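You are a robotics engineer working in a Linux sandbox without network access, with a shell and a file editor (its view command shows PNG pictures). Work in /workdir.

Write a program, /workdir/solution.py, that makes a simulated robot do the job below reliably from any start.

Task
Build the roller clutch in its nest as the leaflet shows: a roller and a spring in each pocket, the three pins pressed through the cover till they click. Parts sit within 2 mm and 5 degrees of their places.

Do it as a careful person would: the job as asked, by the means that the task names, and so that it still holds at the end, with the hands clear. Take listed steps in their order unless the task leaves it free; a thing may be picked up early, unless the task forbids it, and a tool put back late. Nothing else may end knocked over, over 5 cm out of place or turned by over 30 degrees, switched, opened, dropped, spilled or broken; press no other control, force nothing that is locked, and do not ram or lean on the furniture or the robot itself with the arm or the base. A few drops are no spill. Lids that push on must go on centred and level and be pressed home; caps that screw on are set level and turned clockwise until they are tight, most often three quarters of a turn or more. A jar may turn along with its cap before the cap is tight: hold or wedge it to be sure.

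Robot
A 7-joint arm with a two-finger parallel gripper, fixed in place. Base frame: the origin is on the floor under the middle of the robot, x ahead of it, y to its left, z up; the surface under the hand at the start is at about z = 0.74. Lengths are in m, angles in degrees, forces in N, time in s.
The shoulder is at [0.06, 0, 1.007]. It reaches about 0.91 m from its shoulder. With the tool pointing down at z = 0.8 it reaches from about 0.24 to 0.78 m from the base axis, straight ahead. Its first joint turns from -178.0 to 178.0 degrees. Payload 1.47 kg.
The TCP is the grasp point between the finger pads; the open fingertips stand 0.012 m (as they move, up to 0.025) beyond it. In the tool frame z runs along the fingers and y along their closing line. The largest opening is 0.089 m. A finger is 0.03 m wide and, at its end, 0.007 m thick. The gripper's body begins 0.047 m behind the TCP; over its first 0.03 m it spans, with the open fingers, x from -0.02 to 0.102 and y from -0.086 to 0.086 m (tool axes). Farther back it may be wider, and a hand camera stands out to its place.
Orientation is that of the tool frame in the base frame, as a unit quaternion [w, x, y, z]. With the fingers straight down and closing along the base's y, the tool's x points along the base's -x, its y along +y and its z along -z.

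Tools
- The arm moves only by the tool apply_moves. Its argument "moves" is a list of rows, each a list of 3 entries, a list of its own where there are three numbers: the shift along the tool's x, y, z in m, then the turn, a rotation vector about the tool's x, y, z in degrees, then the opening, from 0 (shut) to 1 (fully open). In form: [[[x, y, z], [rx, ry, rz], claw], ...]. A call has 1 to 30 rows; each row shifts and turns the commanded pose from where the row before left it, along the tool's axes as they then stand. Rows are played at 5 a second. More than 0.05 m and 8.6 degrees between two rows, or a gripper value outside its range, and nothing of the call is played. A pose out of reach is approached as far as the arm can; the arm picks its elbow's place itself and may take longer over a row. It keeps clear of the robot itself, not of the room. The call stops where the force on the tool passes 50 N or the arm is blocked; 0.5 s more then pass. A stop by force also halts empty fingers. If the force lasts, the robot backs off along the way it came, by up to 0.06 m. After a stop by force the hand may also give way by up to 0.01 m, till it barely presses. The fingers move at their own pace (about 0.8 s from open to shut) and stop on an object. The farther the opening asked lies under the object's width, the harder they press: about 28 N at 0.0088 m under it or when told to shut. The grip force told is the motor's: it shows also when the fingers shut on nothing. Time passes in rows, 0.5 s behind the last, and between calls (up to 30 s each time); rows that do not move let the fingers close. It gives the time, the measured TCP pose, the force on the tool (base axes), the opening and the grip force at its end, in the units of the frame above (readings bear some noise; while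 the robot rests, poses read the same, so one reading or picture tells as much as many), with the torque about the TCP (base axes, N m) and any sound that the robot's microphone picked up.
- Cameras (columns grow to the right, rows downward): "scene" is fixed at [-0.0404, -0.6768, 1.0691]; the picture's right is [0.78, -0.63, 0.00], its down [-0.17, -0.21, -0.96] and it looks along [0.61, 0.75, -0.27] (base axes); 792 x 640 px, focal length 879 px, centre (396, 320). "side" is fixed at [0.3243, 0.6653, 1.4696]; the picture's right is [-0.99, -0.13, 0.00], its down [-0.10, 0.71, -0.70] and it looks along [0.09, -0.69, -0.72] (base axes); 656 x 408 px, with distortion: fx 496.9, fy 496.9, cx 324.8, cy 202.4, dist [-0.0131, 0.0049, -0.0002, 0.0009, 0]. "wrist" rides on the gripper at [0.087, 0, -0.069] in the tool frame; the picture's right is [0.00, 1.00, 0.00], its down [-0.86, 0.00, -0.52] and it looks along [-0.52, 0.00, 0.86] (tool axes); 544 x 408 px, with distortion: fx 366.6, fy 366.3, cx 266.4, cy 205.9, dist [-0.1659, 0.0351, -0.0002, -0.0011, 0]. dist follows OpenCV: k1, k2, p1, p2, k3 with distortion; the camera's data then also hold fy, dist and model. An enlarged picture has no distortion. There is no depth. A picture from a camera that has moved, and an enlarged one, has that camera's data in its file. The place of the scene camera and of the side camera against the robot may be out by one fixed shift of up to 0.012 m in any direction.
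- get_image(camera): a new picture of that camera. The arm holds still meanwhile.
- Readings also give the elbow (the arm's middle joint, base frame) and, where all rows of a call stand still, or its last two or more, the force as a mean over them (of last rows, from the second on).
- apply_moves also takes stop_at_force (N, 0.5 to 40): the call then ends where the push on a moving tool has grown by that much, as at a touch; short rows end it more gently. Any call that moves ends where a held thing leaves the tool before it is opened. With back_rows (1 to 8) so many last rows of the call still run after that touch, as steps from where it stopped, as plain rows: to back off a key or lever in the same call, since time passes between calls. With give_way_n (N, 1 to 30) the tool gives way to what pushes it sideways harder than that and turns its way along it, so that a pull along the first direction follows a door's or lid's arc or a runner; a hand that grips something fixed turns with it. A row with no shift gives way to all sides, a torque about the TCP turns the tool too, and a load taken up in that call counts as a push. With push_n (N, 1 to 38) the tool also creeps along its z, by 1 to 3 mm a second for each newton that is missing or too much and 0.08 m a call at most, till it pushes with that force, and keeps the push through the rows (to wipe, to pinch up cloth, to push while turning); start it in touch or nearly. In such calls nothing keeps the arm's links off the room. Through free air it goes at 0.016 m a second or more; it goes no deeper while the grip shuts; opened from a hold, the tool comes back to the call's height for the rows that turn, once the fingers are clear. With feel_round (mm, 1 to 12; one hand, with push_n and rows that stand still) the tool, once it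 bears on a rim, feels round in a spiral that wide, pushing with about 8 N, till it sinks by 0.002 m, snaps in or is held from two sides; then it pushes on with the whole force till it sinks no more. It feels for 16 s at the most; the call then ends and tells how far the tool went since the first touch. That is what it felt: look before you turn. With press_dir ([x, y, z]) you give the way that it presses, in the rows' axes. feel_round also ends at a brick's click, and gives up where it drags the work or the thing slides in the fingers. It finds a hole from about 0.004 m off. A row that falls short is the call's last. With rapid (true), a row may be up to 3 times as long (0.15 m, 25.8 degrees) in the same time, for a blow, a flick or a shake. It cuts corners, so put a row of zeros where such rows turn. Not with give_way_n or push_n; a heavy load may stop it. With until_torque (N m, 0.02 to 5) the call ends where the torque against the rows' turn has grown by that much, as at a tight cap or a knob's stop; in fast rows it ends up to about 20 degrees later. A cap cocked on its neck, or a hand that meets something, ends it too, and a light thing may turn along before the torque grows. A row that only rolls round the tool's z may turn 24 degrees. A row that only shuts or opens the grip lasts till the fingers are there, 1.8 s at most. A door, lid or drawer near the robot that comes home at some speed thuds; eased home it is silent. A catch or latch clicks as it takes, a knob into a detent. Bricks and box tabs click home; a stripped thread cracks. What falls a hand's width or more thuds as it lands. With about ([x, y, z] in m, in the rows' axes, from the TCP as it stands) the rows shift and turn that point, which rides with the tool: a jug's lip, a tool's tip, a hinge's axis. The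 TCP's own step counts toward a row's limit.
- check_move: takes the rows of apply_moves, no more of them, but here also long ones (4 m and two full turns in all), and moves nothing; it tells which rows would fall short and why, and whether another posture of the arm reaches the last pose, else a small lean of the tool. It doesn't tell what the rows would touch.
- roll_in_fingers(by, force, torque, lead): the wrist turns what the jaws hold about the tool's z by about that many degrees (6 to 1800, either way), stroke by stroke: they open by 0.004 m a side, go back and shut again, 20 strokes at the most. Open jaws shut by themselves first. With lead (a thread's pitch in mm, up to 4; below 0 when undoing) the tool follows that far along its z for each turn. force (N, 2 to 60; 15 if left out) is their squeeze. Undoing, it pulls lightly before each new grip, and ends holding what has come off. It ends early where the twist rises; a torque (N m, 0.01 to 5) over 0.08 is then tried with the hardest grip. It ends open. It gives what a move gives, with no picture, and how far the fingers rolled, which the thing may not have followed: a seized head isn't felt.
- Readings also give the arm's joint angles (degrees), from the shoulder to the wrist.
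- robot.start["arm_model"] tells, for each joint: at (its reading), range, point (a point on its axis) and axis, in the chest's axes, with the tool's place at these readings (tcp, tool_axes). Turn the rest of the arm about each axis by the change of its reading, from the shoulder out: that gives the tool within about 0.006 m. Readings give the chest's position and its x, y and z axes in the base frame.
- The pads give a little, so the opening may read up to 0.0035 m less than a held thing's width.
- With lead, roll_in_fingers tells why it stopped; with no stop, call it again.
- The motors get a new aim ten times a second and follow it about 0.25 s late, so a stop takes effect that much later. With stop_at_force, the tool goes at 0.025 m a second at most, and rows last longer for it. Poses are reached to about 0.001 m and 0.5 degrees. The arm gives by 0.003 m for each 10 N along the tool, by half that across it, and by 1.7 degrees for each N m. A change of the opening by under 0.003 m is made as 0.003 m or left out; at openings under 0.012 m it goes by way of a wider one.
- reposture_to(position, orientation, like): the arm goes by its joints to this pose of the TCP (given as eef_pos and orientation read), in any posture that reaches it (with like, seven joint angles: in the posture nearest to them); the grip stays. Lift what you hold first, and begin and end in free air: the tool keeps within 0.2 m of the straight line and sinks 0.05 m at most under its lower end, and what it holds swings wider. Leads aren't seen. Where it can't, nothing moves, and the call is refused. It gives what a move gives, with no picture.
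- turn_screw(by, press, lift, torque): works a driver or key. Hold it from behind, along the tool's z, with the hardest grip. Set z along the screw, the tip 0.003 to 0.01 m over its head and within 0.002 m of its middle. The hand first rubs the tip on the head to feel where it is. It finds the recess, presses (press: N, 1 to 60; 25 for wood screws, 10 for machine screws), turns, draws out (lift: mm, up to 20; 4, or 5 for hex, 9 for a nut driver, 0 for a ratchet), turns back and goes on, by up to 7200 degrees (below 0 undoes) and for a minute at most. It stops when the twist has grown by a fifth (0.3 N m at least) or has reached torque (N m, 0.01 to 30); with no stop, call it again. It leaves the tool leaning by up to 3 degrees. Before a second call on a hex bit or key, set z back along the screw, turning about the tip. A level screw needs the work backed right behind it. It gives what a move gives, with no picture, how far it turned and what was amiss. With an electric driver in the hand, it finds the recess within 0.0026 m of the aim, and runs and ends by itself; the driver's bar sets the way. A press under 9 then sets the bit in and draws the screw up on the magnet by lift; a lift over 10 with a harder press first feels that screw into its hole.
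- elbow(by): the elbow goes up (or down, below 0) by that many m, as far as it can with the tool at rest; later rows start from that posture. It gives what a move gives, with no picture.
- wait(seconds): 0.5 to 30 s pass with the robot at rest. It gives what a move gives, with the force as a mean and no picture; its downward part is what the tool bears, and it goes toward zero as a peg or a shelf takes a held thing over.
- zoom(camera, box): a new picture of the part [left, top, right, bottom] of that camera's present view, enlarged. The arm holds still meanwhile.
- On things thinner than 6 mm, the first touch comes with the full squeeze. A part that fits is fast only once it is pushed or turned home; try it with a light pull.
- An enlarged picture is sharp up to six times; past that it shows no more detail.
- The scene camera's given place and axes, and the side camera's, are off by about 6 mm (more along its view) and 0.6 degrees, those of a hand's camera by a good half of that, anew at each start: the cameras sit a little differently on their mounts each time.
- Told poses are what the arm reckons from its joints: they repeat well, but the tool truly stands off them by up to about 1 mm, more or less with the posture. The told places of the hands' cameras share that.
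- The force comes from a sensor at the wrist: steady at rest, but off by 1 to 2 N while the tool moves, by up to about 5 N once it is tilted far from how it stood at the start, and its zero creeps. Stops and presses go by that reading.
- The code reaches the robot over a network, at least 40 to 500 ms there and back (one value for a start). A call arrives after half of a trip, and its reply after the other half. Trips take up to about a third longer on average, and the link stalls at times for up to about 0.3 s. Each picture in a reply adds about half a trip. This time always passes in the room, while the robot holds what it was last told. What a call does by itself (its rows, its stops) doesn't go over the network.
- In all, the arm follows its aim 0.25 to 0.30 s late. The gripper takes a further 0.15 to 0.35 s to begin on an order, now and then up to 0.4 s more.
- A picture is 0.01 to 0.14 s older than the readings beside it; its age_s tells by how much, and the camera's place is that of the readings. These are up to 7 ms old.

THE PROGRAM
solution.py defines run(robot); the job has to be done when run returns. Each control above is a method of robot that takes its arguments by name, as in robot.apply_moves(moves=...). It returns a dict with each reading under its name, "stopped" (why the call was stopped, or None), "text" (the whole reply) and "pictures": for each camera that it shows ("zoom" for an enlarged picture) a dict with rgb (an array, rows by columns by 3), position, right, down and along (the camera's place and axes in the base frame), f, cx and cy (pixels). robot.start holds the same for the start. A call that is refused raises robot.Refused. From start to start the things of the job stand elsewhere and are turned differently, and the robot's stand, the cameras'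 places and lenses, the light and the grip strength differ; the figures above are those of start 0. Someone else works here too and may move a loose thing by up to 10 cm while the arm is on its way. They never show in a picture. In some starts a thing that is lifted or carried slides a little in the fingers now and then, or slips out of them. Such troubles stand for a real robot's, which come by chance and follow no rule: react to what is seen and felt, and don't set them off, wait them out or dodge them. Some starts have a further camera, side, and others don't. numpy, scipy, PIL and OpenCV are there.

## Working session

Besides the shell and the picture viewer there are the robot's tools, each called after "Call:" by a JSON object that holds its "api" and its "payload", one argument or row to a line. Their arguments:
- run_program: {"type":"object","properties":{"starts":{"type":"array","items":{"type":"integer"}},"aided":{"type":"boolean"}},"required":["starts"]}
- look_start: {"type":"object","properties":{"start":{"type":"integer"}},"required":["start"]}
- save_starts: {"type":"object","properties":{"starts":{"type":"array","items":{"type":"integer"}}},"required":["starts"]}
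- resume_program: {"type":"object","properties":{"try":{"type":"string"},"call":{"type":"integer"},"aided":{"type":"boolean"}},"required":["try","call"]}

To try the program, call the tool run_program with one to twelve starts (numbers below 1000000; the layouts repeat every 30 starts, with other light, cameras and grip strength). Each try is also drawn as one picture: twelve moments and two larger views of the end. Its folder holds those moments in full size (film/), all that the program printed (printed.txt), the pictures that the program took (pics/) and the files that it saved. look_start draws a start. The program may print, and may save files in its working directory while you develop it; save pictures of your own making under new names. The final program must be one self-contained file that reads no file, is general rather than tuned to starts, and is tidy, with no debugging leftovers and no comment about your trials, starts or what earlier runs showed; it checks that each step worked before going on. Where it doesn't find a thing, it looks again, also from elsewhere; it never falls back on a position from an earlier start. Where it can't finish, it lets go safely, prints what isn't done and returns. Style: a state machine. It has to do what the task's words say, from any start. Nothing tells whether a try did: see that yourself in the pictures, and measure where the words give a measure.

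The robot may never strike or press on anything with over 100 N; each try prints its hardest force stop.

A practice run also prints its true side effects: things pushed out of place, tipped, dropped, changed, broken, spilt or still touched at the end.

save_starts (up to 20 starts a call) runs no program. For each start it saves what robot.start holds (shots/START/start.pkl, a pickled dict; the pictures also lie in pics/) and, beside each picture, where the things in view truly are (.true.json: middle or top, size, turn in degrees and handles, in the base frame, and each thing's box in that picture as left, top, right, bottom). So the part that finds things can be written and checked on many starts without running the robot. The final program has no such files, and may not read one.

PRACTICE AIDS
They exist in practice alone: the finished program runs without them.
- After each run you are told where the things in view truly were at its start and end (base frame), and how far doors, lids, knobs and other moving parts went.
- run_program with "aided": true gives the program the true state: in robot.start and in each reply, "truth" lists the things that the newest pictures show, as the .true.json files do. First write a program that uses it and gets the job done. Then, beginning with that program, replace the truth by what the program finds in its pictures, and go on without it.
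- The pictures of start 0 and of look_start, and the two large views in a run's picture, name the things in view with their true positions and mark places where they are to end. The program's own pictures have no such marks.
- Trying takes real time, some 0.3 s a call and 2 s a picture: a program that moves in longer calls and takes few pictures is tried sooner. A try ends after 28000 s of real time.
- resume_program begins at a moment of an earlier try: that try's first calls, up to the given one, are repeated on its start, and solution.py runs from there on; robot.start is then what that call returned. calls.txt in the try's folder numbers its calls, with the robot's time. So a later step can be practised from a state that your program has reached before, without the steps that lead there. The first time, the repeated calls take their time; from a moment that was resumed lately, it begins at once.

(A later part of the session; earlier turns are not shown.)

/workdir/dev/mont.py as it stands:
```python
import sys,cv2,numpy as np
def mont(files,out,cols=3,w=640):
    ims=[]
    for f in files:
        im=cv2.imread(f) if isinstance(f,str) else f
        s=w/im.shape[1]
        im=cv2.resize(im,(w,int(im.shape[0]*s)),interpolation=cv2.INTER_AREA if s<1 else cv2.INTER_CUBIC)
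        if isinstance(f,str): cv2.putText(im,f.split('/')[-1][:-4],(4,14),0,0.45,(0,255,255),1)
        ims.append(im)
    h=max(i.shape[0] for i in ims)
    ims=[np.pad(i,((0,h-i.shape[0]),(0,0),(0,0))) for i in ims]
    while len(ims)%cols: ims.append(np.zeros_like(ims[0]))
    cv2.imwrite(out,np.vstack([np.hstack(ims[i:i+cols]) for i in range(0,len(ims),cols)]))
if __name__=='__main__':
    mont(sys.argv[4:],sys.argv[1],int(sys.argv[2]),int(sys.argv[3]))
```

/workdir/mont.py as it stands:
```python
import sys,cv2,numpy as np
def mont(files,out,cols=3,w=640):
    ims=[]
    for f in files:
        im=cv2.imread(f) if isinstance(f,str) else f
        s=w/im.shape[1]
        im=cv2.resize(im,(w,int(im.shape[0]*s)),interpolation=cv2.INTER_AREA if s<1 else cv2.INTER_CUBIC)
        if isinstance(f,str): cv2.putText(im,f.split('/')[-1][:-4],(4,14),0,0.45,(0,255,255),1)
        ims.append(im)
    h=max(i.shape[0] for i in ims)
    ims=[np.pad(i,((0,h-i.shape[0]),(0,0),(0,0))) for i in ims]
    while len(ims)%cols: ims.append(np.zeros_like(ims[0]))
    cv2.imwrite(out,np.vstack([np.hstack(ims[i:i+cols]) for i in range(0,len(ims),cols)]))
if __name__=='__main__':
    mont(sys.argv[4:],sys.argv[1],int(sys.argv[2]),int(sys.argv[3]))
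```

Call:
{"api": "run_program", "payload": {
  "starts": [1,7,10,11,13,28]
}}

```text
start 1: the program ran to its end; ended at 26 s after 36 calls; force stops 0; side effects: none; picture: runs/008_start1/film.png
truly, at the start (base frame, m): clutch roller middle [0.406, 0.254, 0.749], turned 108.0 degrees; accordion spring middle [0.475, 0.301, 0.749], turned -85.0 degrees; clutch roller middle [0.7, 0.258, 0.746], turned 41.0 degrees; accordion spring middle [0.438, 0.454, 0.749], turned 30.0 degrees; clutch roller middle [0.616, 0.015, 0.749], turned 126.0 degrees; accordion spring middle [0.776, 0.285, 0.749], turned 45.0 degrees; clutch roller middle [0.446, 0.223, 0.749], turned 169.0 degrees; accordion spring middle [0.65, 0.17, 0.749], turned -12.0 degrees; clutch roller middle [0.477, 0.222, 0.749], turned -18.0 degrees; accordion spring middle [0.457, 0.405, 0.749], turned -127.0 degrees; clutch roller middle [0.349, 0.249, 0.749], turned -166.0 degrees; accordion spring middle [0.408, 0.308, 0.749], turned 148.0 degrees; bronze thrust ring middle [0.684, 0.294, 0.744], turned -168.0 degrees; inner race middle [0.459, -0.007, 0.757], turned 65.0 degrees; clutch cover middle [0.4, 0.107, 0.748], turned -28.0 degrees; locking pin middle [0.621, -0.075, 0.752], turned -145.0 degrees
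truly, at the end (base frame, m): clutch roller middle [0.406, 0.254, 0.749], turned 108.0 degrees; accordion spring middle [0.475, 0.301, 0.749], turned -85.0 degrees; clutch roller middle [0.7, 0.258, 0.746], turned 41.0 degrees; accordion spring middle [0.438, 0.454, 0.749], turned 30.0 degrees; clutch roller middle [0.616, 0.015, 0.749], turned 126.0 degrees; accordion spring middle [0.776, 0.285, 0.749], turned 45.0 degrees; clutch roller middle [0.446, 0.223, 0.749], turned 169.0 degrees; accordion spring middle [0.65, 0.17, 0.749], turned -12.0 degrees; clutch roller middle [0.477, 0.222, 0.749], turned -18.0 degrees; accordion spring middle [0.457, 0.405, 0.749], turned -127.0 degrees; clutch roller middle [0.349, 0.249, 0.749], turned -166.0 degrees; accordion spring middle [0.408, 0.308, 0.749], turned 148.0 degrees; bronze thrust ring middle [0.684, 0.294, 0.744], turned -168.0 degrees; inner race middle [0.459, -0.007, 0.757], turned 65.0 degrees; clutch cover middle [0.4, 0.107, 0.748], turned -28.0 degrees; locking pin middle [0.623, -0.271, 0.752], turned 17.0 degrees
[ 308. -276.  976.] 132 [-0.3  0.5  0. ] 6.5 [-4.4, -53.9, -42.5, 158.7, -56.0, 44.5, 40.1] None
[431.   0. 976.] 180 [ 0.1  0.3 -0.3] 9.5 [31.7, -47.3, -33.3, 160.2, -43.7, 36.2, 31.0] None
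[308. 276. 976.] 228 [-0.6  0.1 -0.4] 12.5 [68.2, -43.6, -22.2, 161.8, -30.1, 30.8, 21.7] None
[566. 410. 976.] 219 [-0.3 -0.3  0.1] 15.4 [72.7, 19.6, -36.4, 107.1, 23.1, 27.3, -15.9] None
[697. 135. 976.] 192 [-0.4 -0.6 -0.2] 18.4 [52.9, 22.0, -44.8, 106.5, 30.1, 29.0, -20.3] None
[ 689. -169.  976.] 165 [-0.3 -0.4 -0.2] 21.5 [32.4, 25.3, -52.9, 105.5, 37.3, 31.5, -24.7] None
[ 544. -436.  976.] 138 [-0.7 -0.2  0.2] 24.4 [9.6, 28.2, -58.6, 105.0, 43.3, 33.7, -28.5] None

start 7: the program ran to its end; ended at 31 s after 36 calls; force stops 0; side effects: none; picture: runs/008_start7/film.png
truly, at the start (base frame, m): clutch roller middle [0.731, 0.231, 0.749], turned 139.0 degrees; accordion spring middle [0.64, 0.233, 0.749], turned -104.0 degrees; clutch roller middle [0.475, -0.119, 0.749], turned 55.0 degrees; accordion spring middle [0.452, 0.123, 0.749], turned 22.0 degrees; clutch roller middle [0.689, 0.282, 0.749], turned 39.0 degrees; accordion spring middle [0.489, 0.343, 0.749], turned -1.0 degrees; clutch roller middle [0.389, 0.184, 0.749], turned 109.0 degrees; accordion spring middle [0.662, 0.329, 0.749], turned 72.0 degrees; clutch roller middle [0.808, 0.311, 0.749], turned -82.0 degrees; accordion spring middle [0.437, 0.077, 0.749], turned 164.0 degrees; clutch roller middle [0.658, 0.204, 0.746], turned -107.0 degrees; accordion spring middle [0.588, 0.12, 0.749], turned 103.0 degrees; bronze thrust ring middle [0.695, 0.126, 0.744], turned -146.0 degrees; inner race middle [0.453, -0.193, 0.757], turned -125.0 degrees; clutch cover middle [0.645, -0.161, 0.748], turned -153.0 degrees; locking pin middle [0.415, -0.032, 0.752], turned -133.0 degrees
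truly, at the end (base frame, m): clutch roller middle [0.731, 0.231, 0.749], turned 139.0 degrees; accordion spring middle [0.64, 0.233, 0.749], turned -104.0 degrees; clutch roller middle [0.475, -0.119, 0.749], turned 55.0 degrees; accordion spring middle [0.452, 0.123, 0.749], turned 22.0 degrees; clutch roller middle [0.689, 0.282, 0.749], turned 39.0 degrees; accordion spring middle [0.489, 0.343, 0.749], turned -1.0 degrees; clutch roller middle [0.389, 0.184, 0.749], turned 109.0 degrees; accordion spring middle [0.662, 0.329, 0.749], turned 72.0 degrees; clutch roller middle [0.808, 0.311, 0.749], turned -82.0 degrees; accordion spring middle [0.437, 0.077, 0.749], turned 164.0 degrees; clutch roller middle [0.658, 0.204, 0.746], turned -107.0 degrees; accordion spring middle [0.588, 0.12, 0.749], turned 103.0 degrees; bronze thrust ring middle [0.695, 0.126, 0.744], turned -146.0 degrees; inner race middle [0.453, -0.193, 0.757], turned -125.0 degrees; clutch cover middle [0.645, -0.161, 0.748], turned -153.0 degrees; locking pin middle [0.415, -0.032, 0.752], turned -133.0 degrees
[ 308. -276.  976.] 132 [-0.1 -0.1 -0.1] 6.8 [-4.1, -53.8, -42.6, 158.5, -56.0, 44.8, 40.2] None
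[431.   0. 976.] 180 [ 0.1 -0.1  0.3] 10.5 [31.9, -47.3, -33.4, 160.1, -43.6, 36.4, 31.1] None
[308. 276. 976.] 228 [-0.5 -0.3  0.1] 14.3 [68.8, -43.7, -22.8, 161.5, -30.5, 31.4, 21.7] None
[566. 410. 976.] 219 [-0.3 -0.2 -0.2] 18.0 [73.1, 19.6, -36.8, 107.1, 23.5, 27.2, -16.1] None
[697. 135. 976.] 192 [-0.2 -0.1  0.5] 21.7 [52.8, 21.8, -44.5, 106.7, 29.6, 28.5, -19.7] None
[ 689. -169.  976.] 165 [ 0.2 -0.  -0.2] 25.5 [32.3, 25.2, -52.6, 105.7, 37.3, 31.1, -24.8] None
[ 544. -436.  976.] 138 [-0.2 -0.3  0.4] 29.3 [9.6, 28.3, -58.6, 105.0, 43.2, 33.6, -28.1] None

start 10: the program ran to its end; ended at 21 s after 36 calls; force stops 0; side effects: none; picture: runs/008_start10/film.png
truly, at the start (base frame, m): clutch roller middle [0.48, 0.153, 0.749], turned -168.0 degrees; accordion spring middle [0.377, 0.29, 0.749], turned 101.0 degrees; clutch roller middle [0.716, 0.412, 0.749], turned 12.0 degrees; accordion spring middle [0.724, 0.294, 0.749], turned -54.0 degrees; clutch roller middle [0.677, 0.222, 0.749], turned 144.0 degrees; accordion spring middle [0.738, 0.469, 0.749], turned 92.0 degrees; clutch roller middle [0.3, 0.409, 0.749], turned 2.0 degrees; accordion spring middle [0.456, 0.333, 0.749], turned 167.0 degrees; clutch roller middle [0.417, 0.216, 0.749], turned 21.0 degrees; accordion spring middle [0.672, 0.314, 0.749], turned -154.0 degrees; clutch roller middle [0.411, 0.463, 0.749], turned -150.0 degrees; accordion spring middle [0.693, 0.375, 0.749], turned 127.0 degrees; bronze thrust ring middle [0.421, 0.078, 0.744], turned -106.0 degrees; inner race middle [0.818, 0.018, 0.757], turned 63.0 degrees; clutch cover middle [0.595, 0.078, 0.748], turned 5.0 degrees; locking pin middle [0.673, 0.066, 0.752], turned 94.0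 degrees
truly, at the end (base frame, m): clutch roller middle [0.48, 0.153, 0.749], turned -168.0 degrees; accordion spring middle [0.377, 0.29, 0.749], turned 101.0 degrees; clutch roller middle [0.716, 0.412, 0.749], turned 12.0 degrees; accordion spring middle [0.724, 0.294, 0.749], turned -54.0 degrees; clutch roller middle [0.677, 0.222, 0.749], turned 144.0 degrees; accordion spring middle [0.738, 0.469, 0.749], turned 92.0 degrees; clutch roller middle [0.3, 0.409, 0.749], turned 2.0 degrees; accordion spring middle [0.456, 0.333, 0.749], turned 167.0 degrees; clutch roller middle [0.417, 0.216, 0.749], turned 21.0 degrees; accordion spring middle [0.672, 0.314, 0.749], turned -154.0 degrees; clutch roller middle [0.411, 0.463, 0.749], turned -150.0 degrees; accordion spring middle [0.693, 0.375, 0.749], turned 127.0 degrees; bronze thrust ring middle [0.421, 0.078, 0.744], turned -106.0 degrees; inner race middle [0.818, 0.018, 0.757], turned 63.0 degrees; clutch cover middle [0.595, 0.078, 0.748], turned 5.0 degrees; locking pin middle [0.673, 0.066, 0.752], turned 94.0 degrees
[ 308. -276.  976.] 132 [-0.1 -0.  -0.1] 5.3 [-4.0, -54.0, -42.7, 158.5, -56.1, 45.0, 40.0] None
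[431.   0. 976.] 180 [-0.   0.5 -0.5] 7.8 [31.7, -47.1, -33.1, 160.1, -43.4, 36.3, 31.4] None
[308. 276. 976.] 228 [-0.1 -0.3 -0.1] 10.3 [68.5, -43.6, -22.7, 161.6, -29.9, 31.0, 21.2] None
[566. 410. 976.] 219 [-0.2  0.1 -0.5] 12.9 [72.6, 19.7, -36.3, 106.8, 23.0, 27.7, -15.6] None
[697. 135. 976.] 192 [-0.3 -0.3 -0.8] 15.4 [53.9, 22.5, -46.0, 106.3, 31.1, 29.3, -21.0] None
[ 689. -169.  976.] 165 [-0.1 -0.  -0.6] 17.9 [32.2, 25.0, -52.5, 105.9, 37.7, 30.9, -25.3] None
[ 544. -436.  976.] 138 [-0.3  0.4 -0.1] 20.4 [9.1, 27.8, -57.8, 105.1, 42.5, 33.3, -27.8] None

start 11: the program ran to its end; ended at 27 s after 36 calls; force stops 0; side effects: none; picture: runs/008_start11/film.png
truly, at the start (base frame, m): clutch roller middle [0.423, 0.498, 0.749], turned 97.0 degrees; accordion spring middle [0.461, 0.288, 0.749], turned 133.0 degrees; clutch roller middle [0.695, 0.316, 0.749], turned 103.0 degrees; accordion spring middle [0.682, 0.202, 0.749], turned -179.0 degrees; clutch roller middle [0.532, 0.043, 0.749], turned -109.0 degrees; accordion spring middle [0.375, 0.392, 0.749], turned -118.0 degrees; clutch roller middle [0.557, 0.106, 0.749], turned -87.0 degrees; accordion spring middle [0.442, 0.366, 0.749], turned 66.0 degrees; clutch roller middle [0.681, 0.398, 0.749], turned 59.0 degrees; accordion spring middle [0.706, 0.478, 0.749], turned -109.0 degrees; clutch roller middle [0.43, 0.305, 0.749], turned 81.0 degrees; accordion spring middle [0.697, 0.246, 0.749], turned 142.0 degrees; bronze thrust ring middle [0.422, 0.221, 0.744], turned -129.0 degrees; inner race middle [0.703, -0.119, 0.757], turned -104.0 degrees; clutch cover middle [0.674, 0.054, 0.748], turned 119.0 degrees; locking pin middle [0.605, 0.14, 0.752], turned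 16.0 degrees
truly, at the end (base frame, m): clutch roller middle [0.423, 0.498, 0.749], turned 97.0 degrees; accordion spring middle [0.461, 0.288, 0.749], turned 133.0 degrees; clutch roller middle [0.695, 0.316, 0.749], turned 103.0 degrees; accordion spring middle [0.682, 0.202, 0.749], turned -179.0 degrees; clutch roller middle [0.532, 0.043, 0.749], turned -109.0 degrees; accordion spring middle [0.375, 0.392, 0.749], turned -118.0 degrees; clutch roller middle [0.557, 0.106, 0.749], turned -87.0 degrees; accordion spring middle [0.442, 0.366, 0.749], turned 66.0 degrees; clutch roller middle [0.681, 0.398, 0.749], turned 59.0 degrees; accordion spring middle [0.706, 0.478, 0.749], turned -109.0 degrees; clutch roller middle [0.43, 0.305, 0.749], turned 81.0 degrees; accordion spring middle [0.697, 0.246, 0.749], turned 142.0 degrees; bronze thrust ring middle [0.422, 0.221, 0.744], turned -129.0 degrees; inner race middle [0.703, -0.119, 0.757], turned -104.0 degrees; clutch cover middle [0.674, 0.054, 0.748], turned 119.0 degrees; locking pin middle [0.605, 0.14, 0.752], turned 16.0 degrees
[ 308. -276.  976.] 132 [ 0.1  0.3 -0.2] 5.6 [-4.3, -54.1, -42.7, 158.7, -56.2, 44.5, 39.9] None
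[431.   0. 976.] 180 [-0.3  0.4  0.3] 8.9 [31.7, -47.3, -33.0, 160.2, -43.7, 36.4, 31.7] None
[308. 276. 976.] 228 [-0.5  0.4 -0.4] 12.2 [68.8, -43.4, -22.7, 161.3, -30.1, 31.4, 21.8] None
[566. 410. 976.] 219 [ 0.3 -0.1  0. ] 15.5 [72.9, 19.7, -36.6, 106.9, 23.0, 27.4, -15.6] None
[697. 135. 976.] 192 [-0.1  0.   0.2] 18.8 [52.6, 21.9, -44.5, 106.4, 29.7, 29.0, -20.1] None
[ 689. -169.  976.] 165 [-0.1  0.4 -0.3] 22.0 [32.3, 25.1, -52.7, 105.6, 37.4, 31.3, -24.8] None
[ 544. -436.  976.] 138 [ 0.2 -0.5 -0.3] 25.2 [9.7, 28.6, -58.9, 104.8, 43.7, 33.9, -28.6] None

start 13: the program ran to its end; ended at 20 s after 36 calls; force stops 0; side effects: none; picture: runs/008_start13/film.png
truly, at the start (base frame, m): clutch roller middle [0.502, 0.073, 0.749], turned 90.0 degrees; accordion spring middle [0.711, 0.443, 0.749], turned 9.0 degrees; clutch roller middle [0.78, 0.37, 0.749], turned 93.0 degrees; accordion spring middle [0.426, 0.391, 0.749], turned -51.0 degrees; clutch roller middle [0.477, 0.113, 0.749], turned -25.0 degrees; accordion spring middle [0.725, 0.185, 0.749], turned 43.0 degrees; clutch roller middle [0.655, 0.377, 0.746], turned 79.0 degrees; accordion spring middle [0.663, 0.317, 0.749], turned 12.0 degrees; clutch roller middle [0.625, 0.114, 0.749], turned -25.0 degrees; accordion spring middle [0.666, 0.139, 0.749], turned 33.0 degrees; clutch roller middle [0.605, 0.536, 0.749], turned 10.0 degrees; accordion spring middle [0.473, 0.333, 0.749], turned -115.0 degrees; bronze thrust ring middle [0.719, 0.302, 0.744], turned -71.0 degrees; inner race middle [0.726, -0.177, 0.757], turned 143.0 degrees; clutch cover middle [0.617, 0.008, 0.748], turned 164.0 degrees; locking pin middle [0.429, 0.037, 0.752], turned 174.0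 degrees
truly, at the end (base frame, m): clutch roller middle [0.502, 0.073, 0.749], turned 90.0 degrees; accordion spring middle [0.711, 0.443, 0.749], turned 9.0 degrees; clutch roller middle [0.78, 0.37, 0.749], turned 93.0 degrees; accordion spring middle [0.426, 0.391, 0.749], turned -51.0 degrees; clutch roller middle [0.477, 0.113, 0.749], turned -25.0 degrees; accordion spring middle [0.725, 0.185, 0.749], turned 43.0 degrees; clutch roller middle [0.655, 0.377, 0.746], turned 79.0 degrees; accordion spring middle [0.663, 0.317, 0.749], turned 12.0 degrees; clutch roller middle [0.625, 0.114, 0.749], turned -25.0 degrees; accordion spring middle [0.666, 0.139, 0.749], turned 33.0 degrees; clutch roller middle [0.605, 0.536, 0.749], turned 10.0 degrees; accordion spring middle [0.473, 0.333, 0.749], turned -115.0 degrees; bronze thrust ring middle [0.719, 0.302, 0.744], turned -71.0 degrees; inner race middle [0.726, -0.177, 0.757], turned 143.0 degrees; clutch cover middle [0.617, 0.008, 0.748], turned 164.0 degrees; locking pin middle [0.429, 0.037, 0.752], turned 174.0 degrees
[ 308. -276.  976.] 132 [0.1 0.2 0.2] 5.1 [-3.9, -53.9, -42.7, 158.3, -55.9, 45.1, 39.7] None
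[431.   0. 976.] 180 [-0.3  0.5 -0.2] 7.5 [31.9, -47.2, -33.1, 160.0, -43.6, 36.6, 31.4] None
[308. 276. 976.] 228 [-0.3 -0.3  0.1] 10.0 [68.9, -43.6, -22.9, 161.4, -30.4, 31.4, 21.7] None
[566. 410. 976.] 219 [-0.1 -0.1 -0.2] 12.4 [73.3, 19.7, -37.0, 107.1, 22.9, 27.3, -15.4] None
[697. 135. 976.] 192 [ 0.1 -0.1 -0.1] 14.9 [52.4, 21.8, -44.1, 106.4, 29.9, 28.8, -20.4] None
[ 689. -169.  976.] 165 [-0.3 -0.4 -0. ] 17.3 [31.5, 24.6, -51.5, 106.0, 36.0, 30.5, -24.1] None
[ 544. -436.  976.] 138 [-0.2 -0.2 -0.2] 19.7 [9.8, 28.2, -58.6, 105.2, 43.4, 33.1, -28.5] None

start 28: the program ran to its end; ended at 28 s after 36 calls; force stops 0; side effects: none; picture: runs/008_start28/film.png
truly, at the start (base frame, m): clutch roller middle [0.5, 0.189, 0.749], turned 16.0 degrees; accordion spring middle [0.385, 0.264, 0.749], turned 32.0 degrees; clutch roller middle [0.638, 0.014, 0.749], turned 69.0 degrees; accordion spring middle [0.415, 0.23, 0.749], turned 75.0 degrees; clutch roller middle [0.617, -0.072, 0.749], turned -64.0 degrees; accordion spring middle [0.422, 0.348, 0.749], turned -1.0 degrees; clutch roller middle [0.75, 0.365, 0.749], turned -49.0 degrees; accordion spring middle [0.726, 0.205, 0.749], turned -140.0 degrees; clutch roller middle [0.475, 0.34, 0.749], turned -170.0 degrees; accordion spring middle [0.783, 0.433, 0.749], turned -52.0 degrees; clutch roller middle [0.707, -0.001, 0.749], turned -54.0 degrees; accordion spring middle [0.546, 0.457, 0.749], turned 76.0 degrees; bronze thrust ring middle [0.738, -0.102, 0.744], turned 149.0 degrees; inner race middle [0.637, -0.319, 0.757], turned -27.0 degrees; clutch cover middle [0.781, -0.219, 0.748], turned 149.0 degrees; locking pin middle [0.609, -0.038, 0.752], turned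 -21.0 degrees
truly, at the end (base frame, m): clutch roller middle [0.5, 0.189, 0.749], turned 16.0 degrees; accordion spring middle [0.385, 0.264, 0.749], turned 32.0 degrees; clutch roller middle [0.638, 0.014, 0.749], turned 69.0 degrees; accordion spring middle [0.415, 0.23, 0.749], turned 75.0 degrees; clutch roller middle [0.617, -0.072, 0.749], turned -64.0 degrees; accordion spring middle [0.422, 0.348, 0.749], turned -1.0 degrees; clutch roller middle [0.75, 0.365, 0.749], turned -49.0 degrees; accordion spring middle [0.726, 0.205, 0.749], turned -140.0 degrees; clutch roller middle [0.475, 0.34, 0.749], turned -170.0 degrees; accordion spring middle [0.783, 0.433, 0.749], turned -52.0 degrees; clutch roller middle [0.707, -0.001, 0.749], turned -54.0 degrees; accordion spring middle [0.546, 0.457, 0.749], turned 76.0 degrees; bronze thrust ring middle [0.738, -0.102, 0.744], turned 149.0 degrees; inner race middle [0.637, -0.319, 0.757], turned -27.0 degrees; clutch cover middle [0.781, -0.219, 0.748], turned 149.0 degrees; locking pin middle [0.609, -0.038, 0.752], turned -21.0 degrees
[ 308. -276.  976.] 132 [-0.  -0.3  0.2] 6.5 [-4.3, -53.9, -42.6, 158.5, -55.9, 44.6, 39.7] None
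[431.   0. 976.] 180 [0.3 0.1 0.3] 9.9 [31.6, -47.1, -33.0, 160.1, -43.5, 36.1, 31.1] None
[308. 276. 976.] 228 [-0.5 -0.1 -0.2] 13.3 [68.4, -43.6, -22.5, 161.6, -29.9, 31.1, 21.4] None
[566. 410. 976.] 219 [ 0.1  0.1 -0.2] 16.7 [72.4, 19.5, -36.0, 107.1, 23.0, 27.2, -15.5] None
[697. 135. 976.] 192 [ 0.6 -0.6  0.4] 20.1 [54.1, 22.5, -46.2, 106.3, 31.5, 29.2, -21.2] None
[ 689. -169.  976.] 165 [-0.3  0.5 -0.5] 23.5 [32.6, 25.3, -52.9, 105.8, 37.5, 31.2, -25.0] None
[ 544. -436.  976.] 138 [-0.2 -0.3  0.4] 26.9 [9.7, 28.3, -58.6, 105.0, 43.4, 33.5, -28.3] None
```

```bash
cd /workdir; ls runs; cat runs/*_start28/printed.txt
```

```text
003_start0
004_start0
005_start0
006_start0
007_start0
008_start1
008_start10
008_start11
008_start13
008_start28
008_start7
[ 308. -276.  976.] 132 [-0.  -0.3  0.2] 6.5 [-4.3, -53.9, -42.6, 158.5, -55.9, 44.6, 39.7] None
[431.   0. 976.] 180 [0.3 0.1 0.3] 9.9 [31.6, -47.1, -33.0, 160.1, -43.5, 36.1, 31.1] None
[308. 276. 976.] 228 [-0.5 -0.1 -0.2] 13.3 [68.4, -43.6, -22.5, 161.6, -29.9, 31.1, 21.4] None
[566. 410. 976.] 219 [ 0.1  0.1 -0.2] 16.7 [72.4, 19.5, -36.0, 107.1, 23.0, 27.2, -15.5] None
[697. 135. 976.] 192 [ 0.6 -0.6  0.4] 20.1 [54.1, 22.5, -46.2, 106.3, 31.5, 29.2, -21.2] None
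[ 689. -169.  976.] 165 [-0.3  0.5 -0.5] 23.5 [32.6, 25.3, -52.9, 105.8, 37.5, 31.2, -25.0] None
[ 544. -436.  976.] 138 [-0.2 -0.3  0.4] 26.9 [9.7, 28.3, -58.6, 105.0, 43.4, 33.5, -28.3] None
```

```bash
cd /workdir && ls -la . dev runs && cat dev/e5.py && cat dev/fit0.py
```

```text
.:
total 44
drwxr-xr-x  7 agent agent 4096 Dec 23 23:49 .
drwxr-xr-x 22 root  root  4096 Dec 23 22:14 ..
drwxr-xr-x  2 agent agent 4096 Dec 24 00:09 dev
-rw-r--r--  1 agent agent  737 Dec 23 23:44 mont.py
drwxr-xr-x  2 agent agent 4096 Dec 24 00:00 pics
drwxr-xr-x 13 agent agent 4096 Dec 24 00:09 runs
drwxr-xr-x 32 agent agent 4096 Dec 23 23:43 shots
-rw-r--r--  1 agent agent 2069 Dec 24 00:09 solution.py
drwxr-xr-x  3 agent agent 4096 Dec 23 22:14 start0
-rw-r--r--  1 agent agent  806 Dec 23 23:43 summ.py
-rw-r--r--  1 agent agent  628 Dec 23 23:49 summ2.py

dev:
total 64
drwxr-xr-x 2 agent agent 4096 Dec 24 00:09 .
drwxr-xr-x 7 agent agent 4096 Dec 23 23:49 ..
-rw-r--r-- 1 agent agent 2823 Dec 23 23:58 base.py
-rw-r--r-- 1 agent agent 1282 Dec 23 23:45 e1.py
-rw-r--r-- 1 agent agent 2279 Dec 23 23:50 e2.py
-rw-r--r-- 1 agent agent 2036 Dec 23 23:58 e3.py
-rw-r--r-- 1 agent agent 1681 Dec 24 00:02 e4.py
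-rw-r--r-- 1 agent agent 2069 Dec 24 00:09 e5.py
-rw-r--r-- 1 agent agent 2256 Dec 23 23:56 fit0.py
-rw-r--r-- 1 agent agent  815 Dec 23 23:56 h.pkl
-rw-r--r-- 1 agent agent  737 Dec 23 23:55 mont.py
-rw-r--r-- 1 agent agent  907 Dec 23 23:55 t1.py
-rw-r--r-- 1 agent agent 2619 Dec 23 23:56 t2.py
-rw-r--r-- 1 agent agent 2769 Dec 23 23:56 t3.py
-rw-r--r-- 1 agent agent  360 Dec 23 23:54 view.py
-rw-r--r-- 1 agent agent  260 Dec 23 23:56 x.pkl

runs:
total 52
drwxr-xr-x 13 agent agent 4096 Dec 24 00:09 .
drwxr-xr-x  7 agent agent 4096 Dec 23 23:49 ..
drwxr-xr-x  4 agent agent 4096 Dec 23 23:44 003_start0
drwxr-xr-x  4 agent agent 4096 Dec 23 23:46 004_start0
drwxr-xr-x  4 agent agent 4096 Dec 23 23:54 005_start0
drwxr-xr-x  4 agent agent 4096 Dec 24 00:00 006_start0
drwxr-xr-x  4 agent agent 4096 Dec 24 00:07 007_start0
drwxr-xr-x  4 agent agent 4096 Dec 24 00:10 008_start1
drwxr-xr-x  4 agent agent 4096 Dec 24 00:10 008_start10
drwxr-xr-x  4 agent agent 4096 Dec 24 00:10 008_start11
drwxr-xr-x  4 agent agent 4096 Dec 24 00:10 008_start13
drwxr-xr-x  4 agent agent 4096 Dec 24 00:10 008_start28
drwxr-xr-x  4 agent agent 4096 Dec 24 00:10 008_start7
import numpy as np, cv2
from scipy.spatial.transform import Rotation as Rot
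def Rz(a): return Rot.from_euler('z',a,degrees=True).as_matrix()
def Ry(a): return Rot.from_euler('y',a,degrees=True).as_matrix()
def axes(yaw,pitch): return Rz(yaw)@np.diag([-1.,1.,-1.])@Ry(pitch)
SH=np.array([60.,0,0]); CAM=np.array([87.,0,-69.3]); LOOK=np.array([-0.517,0,0.856])
def polar(p): return np.array([np.hypot(p[0]-SH[0],p[1]),np.degrees(np.arctan2(p[1],p[0]-SH[0])),p[2]])
def cart(c): return np.array([SH[0]+c[0]*np.cos(np.radians(c[1])),c[0]*np.sin(np.radians(c[1])),c[2]])
class Arm:
    def __init__(s,r): s.r=r
    def start(s,p,yaw,pitch):
        R=axes(yaw,pitch); q=Rot.from_matrix(R).as_quat(); az=polar(p)[1]
        s.last=s.r.reposture_to(position=list(p/1e3),orientation=[q[3],*q[:3]],like=[az,0,0,100,0,80,180-yaw+az])
        s.p,s.R,s.yaw,s.pitch=p,R,yaw,pitch
    def go(s,p,yaw,pitch,g,step=80,turn=20,still=1):
        a=np.r_[polar(s.p),s.yaw,s.pitch]; b=np.r_[polar(p),yaw,pitch]; d=b-a
        n=int(np.ceil(max(np.linalg.norm([d[0],np.radians(d[1])*max(a[0],b[0]),d[2]])/step,np.hypot(d[3],d[4])/turn,1)))
        rows=[]
        for i in range(1,n+1):
            c=a+d*i/n; sh=np.round(s.R.T@(cart(c)-s.p),1); tu=np.round(Rot.from_matrix(s.R.T@axes(*c[3:])).as_rotvec(degrees=True),1)
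            s.p=s.p+s.R@sh; s.R=s.R@Rot.from_rotvec(tu,degrees=True).as_matrix(); rows.append([list(sh/1e3),list(tu),g])
        s.yaw,s.pitch=yaw,pitch
        s.last=s.r.apply_moves(moves=rows+[[[0,0,0],[0,0,0],g]]*still,rapid=True)
        print(np.round(p),yaw,np.round(np.array(s.last['eef_pos'])*1e3-s.p,1),s.last['clock'],s.last['joint angles'],s.last['stopped'])
def run(robot):
    a=Arm(robot); first=True
    for r,az in ((410,-48),(410,0),(410,48),(690,39),(690,12),(690,-15),(690,-42)):
        R=axes(az+180,31); p=cart([r,az,740+340])-R@CAM
        if first: a.start(p,az+180,31); first=False
        a.go(p,az+180,31,0.05,still=2)
        for x in (0,254):
            for y in (0,190):
                robot.zoom(camera='wrist',box=[x,y,x+290,y+218])
import pickle,numpy as np,cv2
from scipy.spatial.transform import Rotation as Rot
from scipy.optimize import least_squares
from mont import mont
np.set_printoptions(precision=3,suppress=True,linewidth=150)
class V:
    def __init__(s,w):
        s.w=w; s.p=np.array(w['position'])*1e3; s.R=Rot.from_matrix(np.stack([w['right'],w['down'],w['along']],1)).as_matrix()
        s.f=w['f']; s.c=np.array([w['cx'],w['cy']])-0.5
        s.im=cv2.GaussianBlur(w['rgb'].astype('f4'),(0,0),0.7)
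    def proj(s,P):
        q=(P-s.p)@s.R; return q[...,:2]/q[...,2:]*s.f+s.c
    def moved(s,x,base=None):
        import copy
        o=copy.copy(s); o.p=s.p+s.R@x[:3]; o.R=s.R@Rot.from_rotvec(np.radians(x[3:])).as_matrix(); return o
    def rect(s,M,c,z,half,res):
        g=np.arange(-half,half+res/2,res); X,Y=np.meshgrid(g,-g)
        P=np.stack([X,Y,0*X+z],-1)@M.T+c
        u=s.proj(P).astype('f4'); return cv2.remap(s.w['rgb'][...,::-1],u[...,0],u[...,1],cv2.INTER_CUBIC)
    def match(s,P,T,rng):
        u=s.proj(P); t=s.proj(P+0.01*T)-u; t/=np.linalg.norm(t,axis=1,keepdims=True); n=np.c_[t[:,1],-t[:,0]]
        k=np.arange(-rng-1,rng+1.01,0.5); pr=0
        for a in (-1.5,0,1.5):
            q=(u[:,None]+n[:,None]*k[None,:,None]+a*t[:,None]).astype('f4')
            pr=pr+cv2.remap(s.im,q[...,0],q[...,1],cv2.INTER_LINEAR,borderMode=cv2.BORDER_REPLICATE)/3
        g=np.linalg.norm(pr[:,2:]-pr[:,:-2],axis=2); k=k[1:-1]
        pk=(g[:,1:-1]>g[:,:-2])&(g[:,1:-1]>=g[:,2:])
        sc=np.where(pk,np.minimum(g[:,1:-1],10)*np.exp(-(k[1:-1]/rng)**2),0); i=sc.argmax(1)+1; r=np.arange(len(u))
        a,b,c=g[r,i-1],g[r,i],g[r,i+1]; d=k[i]+0.25*(a-c)/np.minimum(a-2*b+c,-1e-6)
        h,w=s.im.shape[:2]
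        ok=(sc.max(1)>1.5)&(u>3).all(1)&(u[:,0]<w-4)&(u[:,1]<h-4)
        return u+n*d[:,None],n,ok*np.minimum(b,10)/10
def circ(r,z,n,c=(0,0)):
    a=np.arange(n)*2*np.pi/n; return np.c_[c[0]+r*np.cos(a),c[1]+r*np.sin(a),0*a+z],np.c_[-np.sin(a),np.cos(a),0*a]
def seg(a,b,n):
    a,b=np.array(a,float),np.array(b,float); t=(np.arange(n)+1)/(n+1); return a+t[:,None]*(b-a),np.tile((b-a)/np.linalg.norm(b-a),(n,1))
def Rz(a): return Rot.from_euler('z',a,degrees=True).as_matrix()
def cat(L): return np.vstack([l[0] for l in L]),np.vstack([l[1] for l in L])
```

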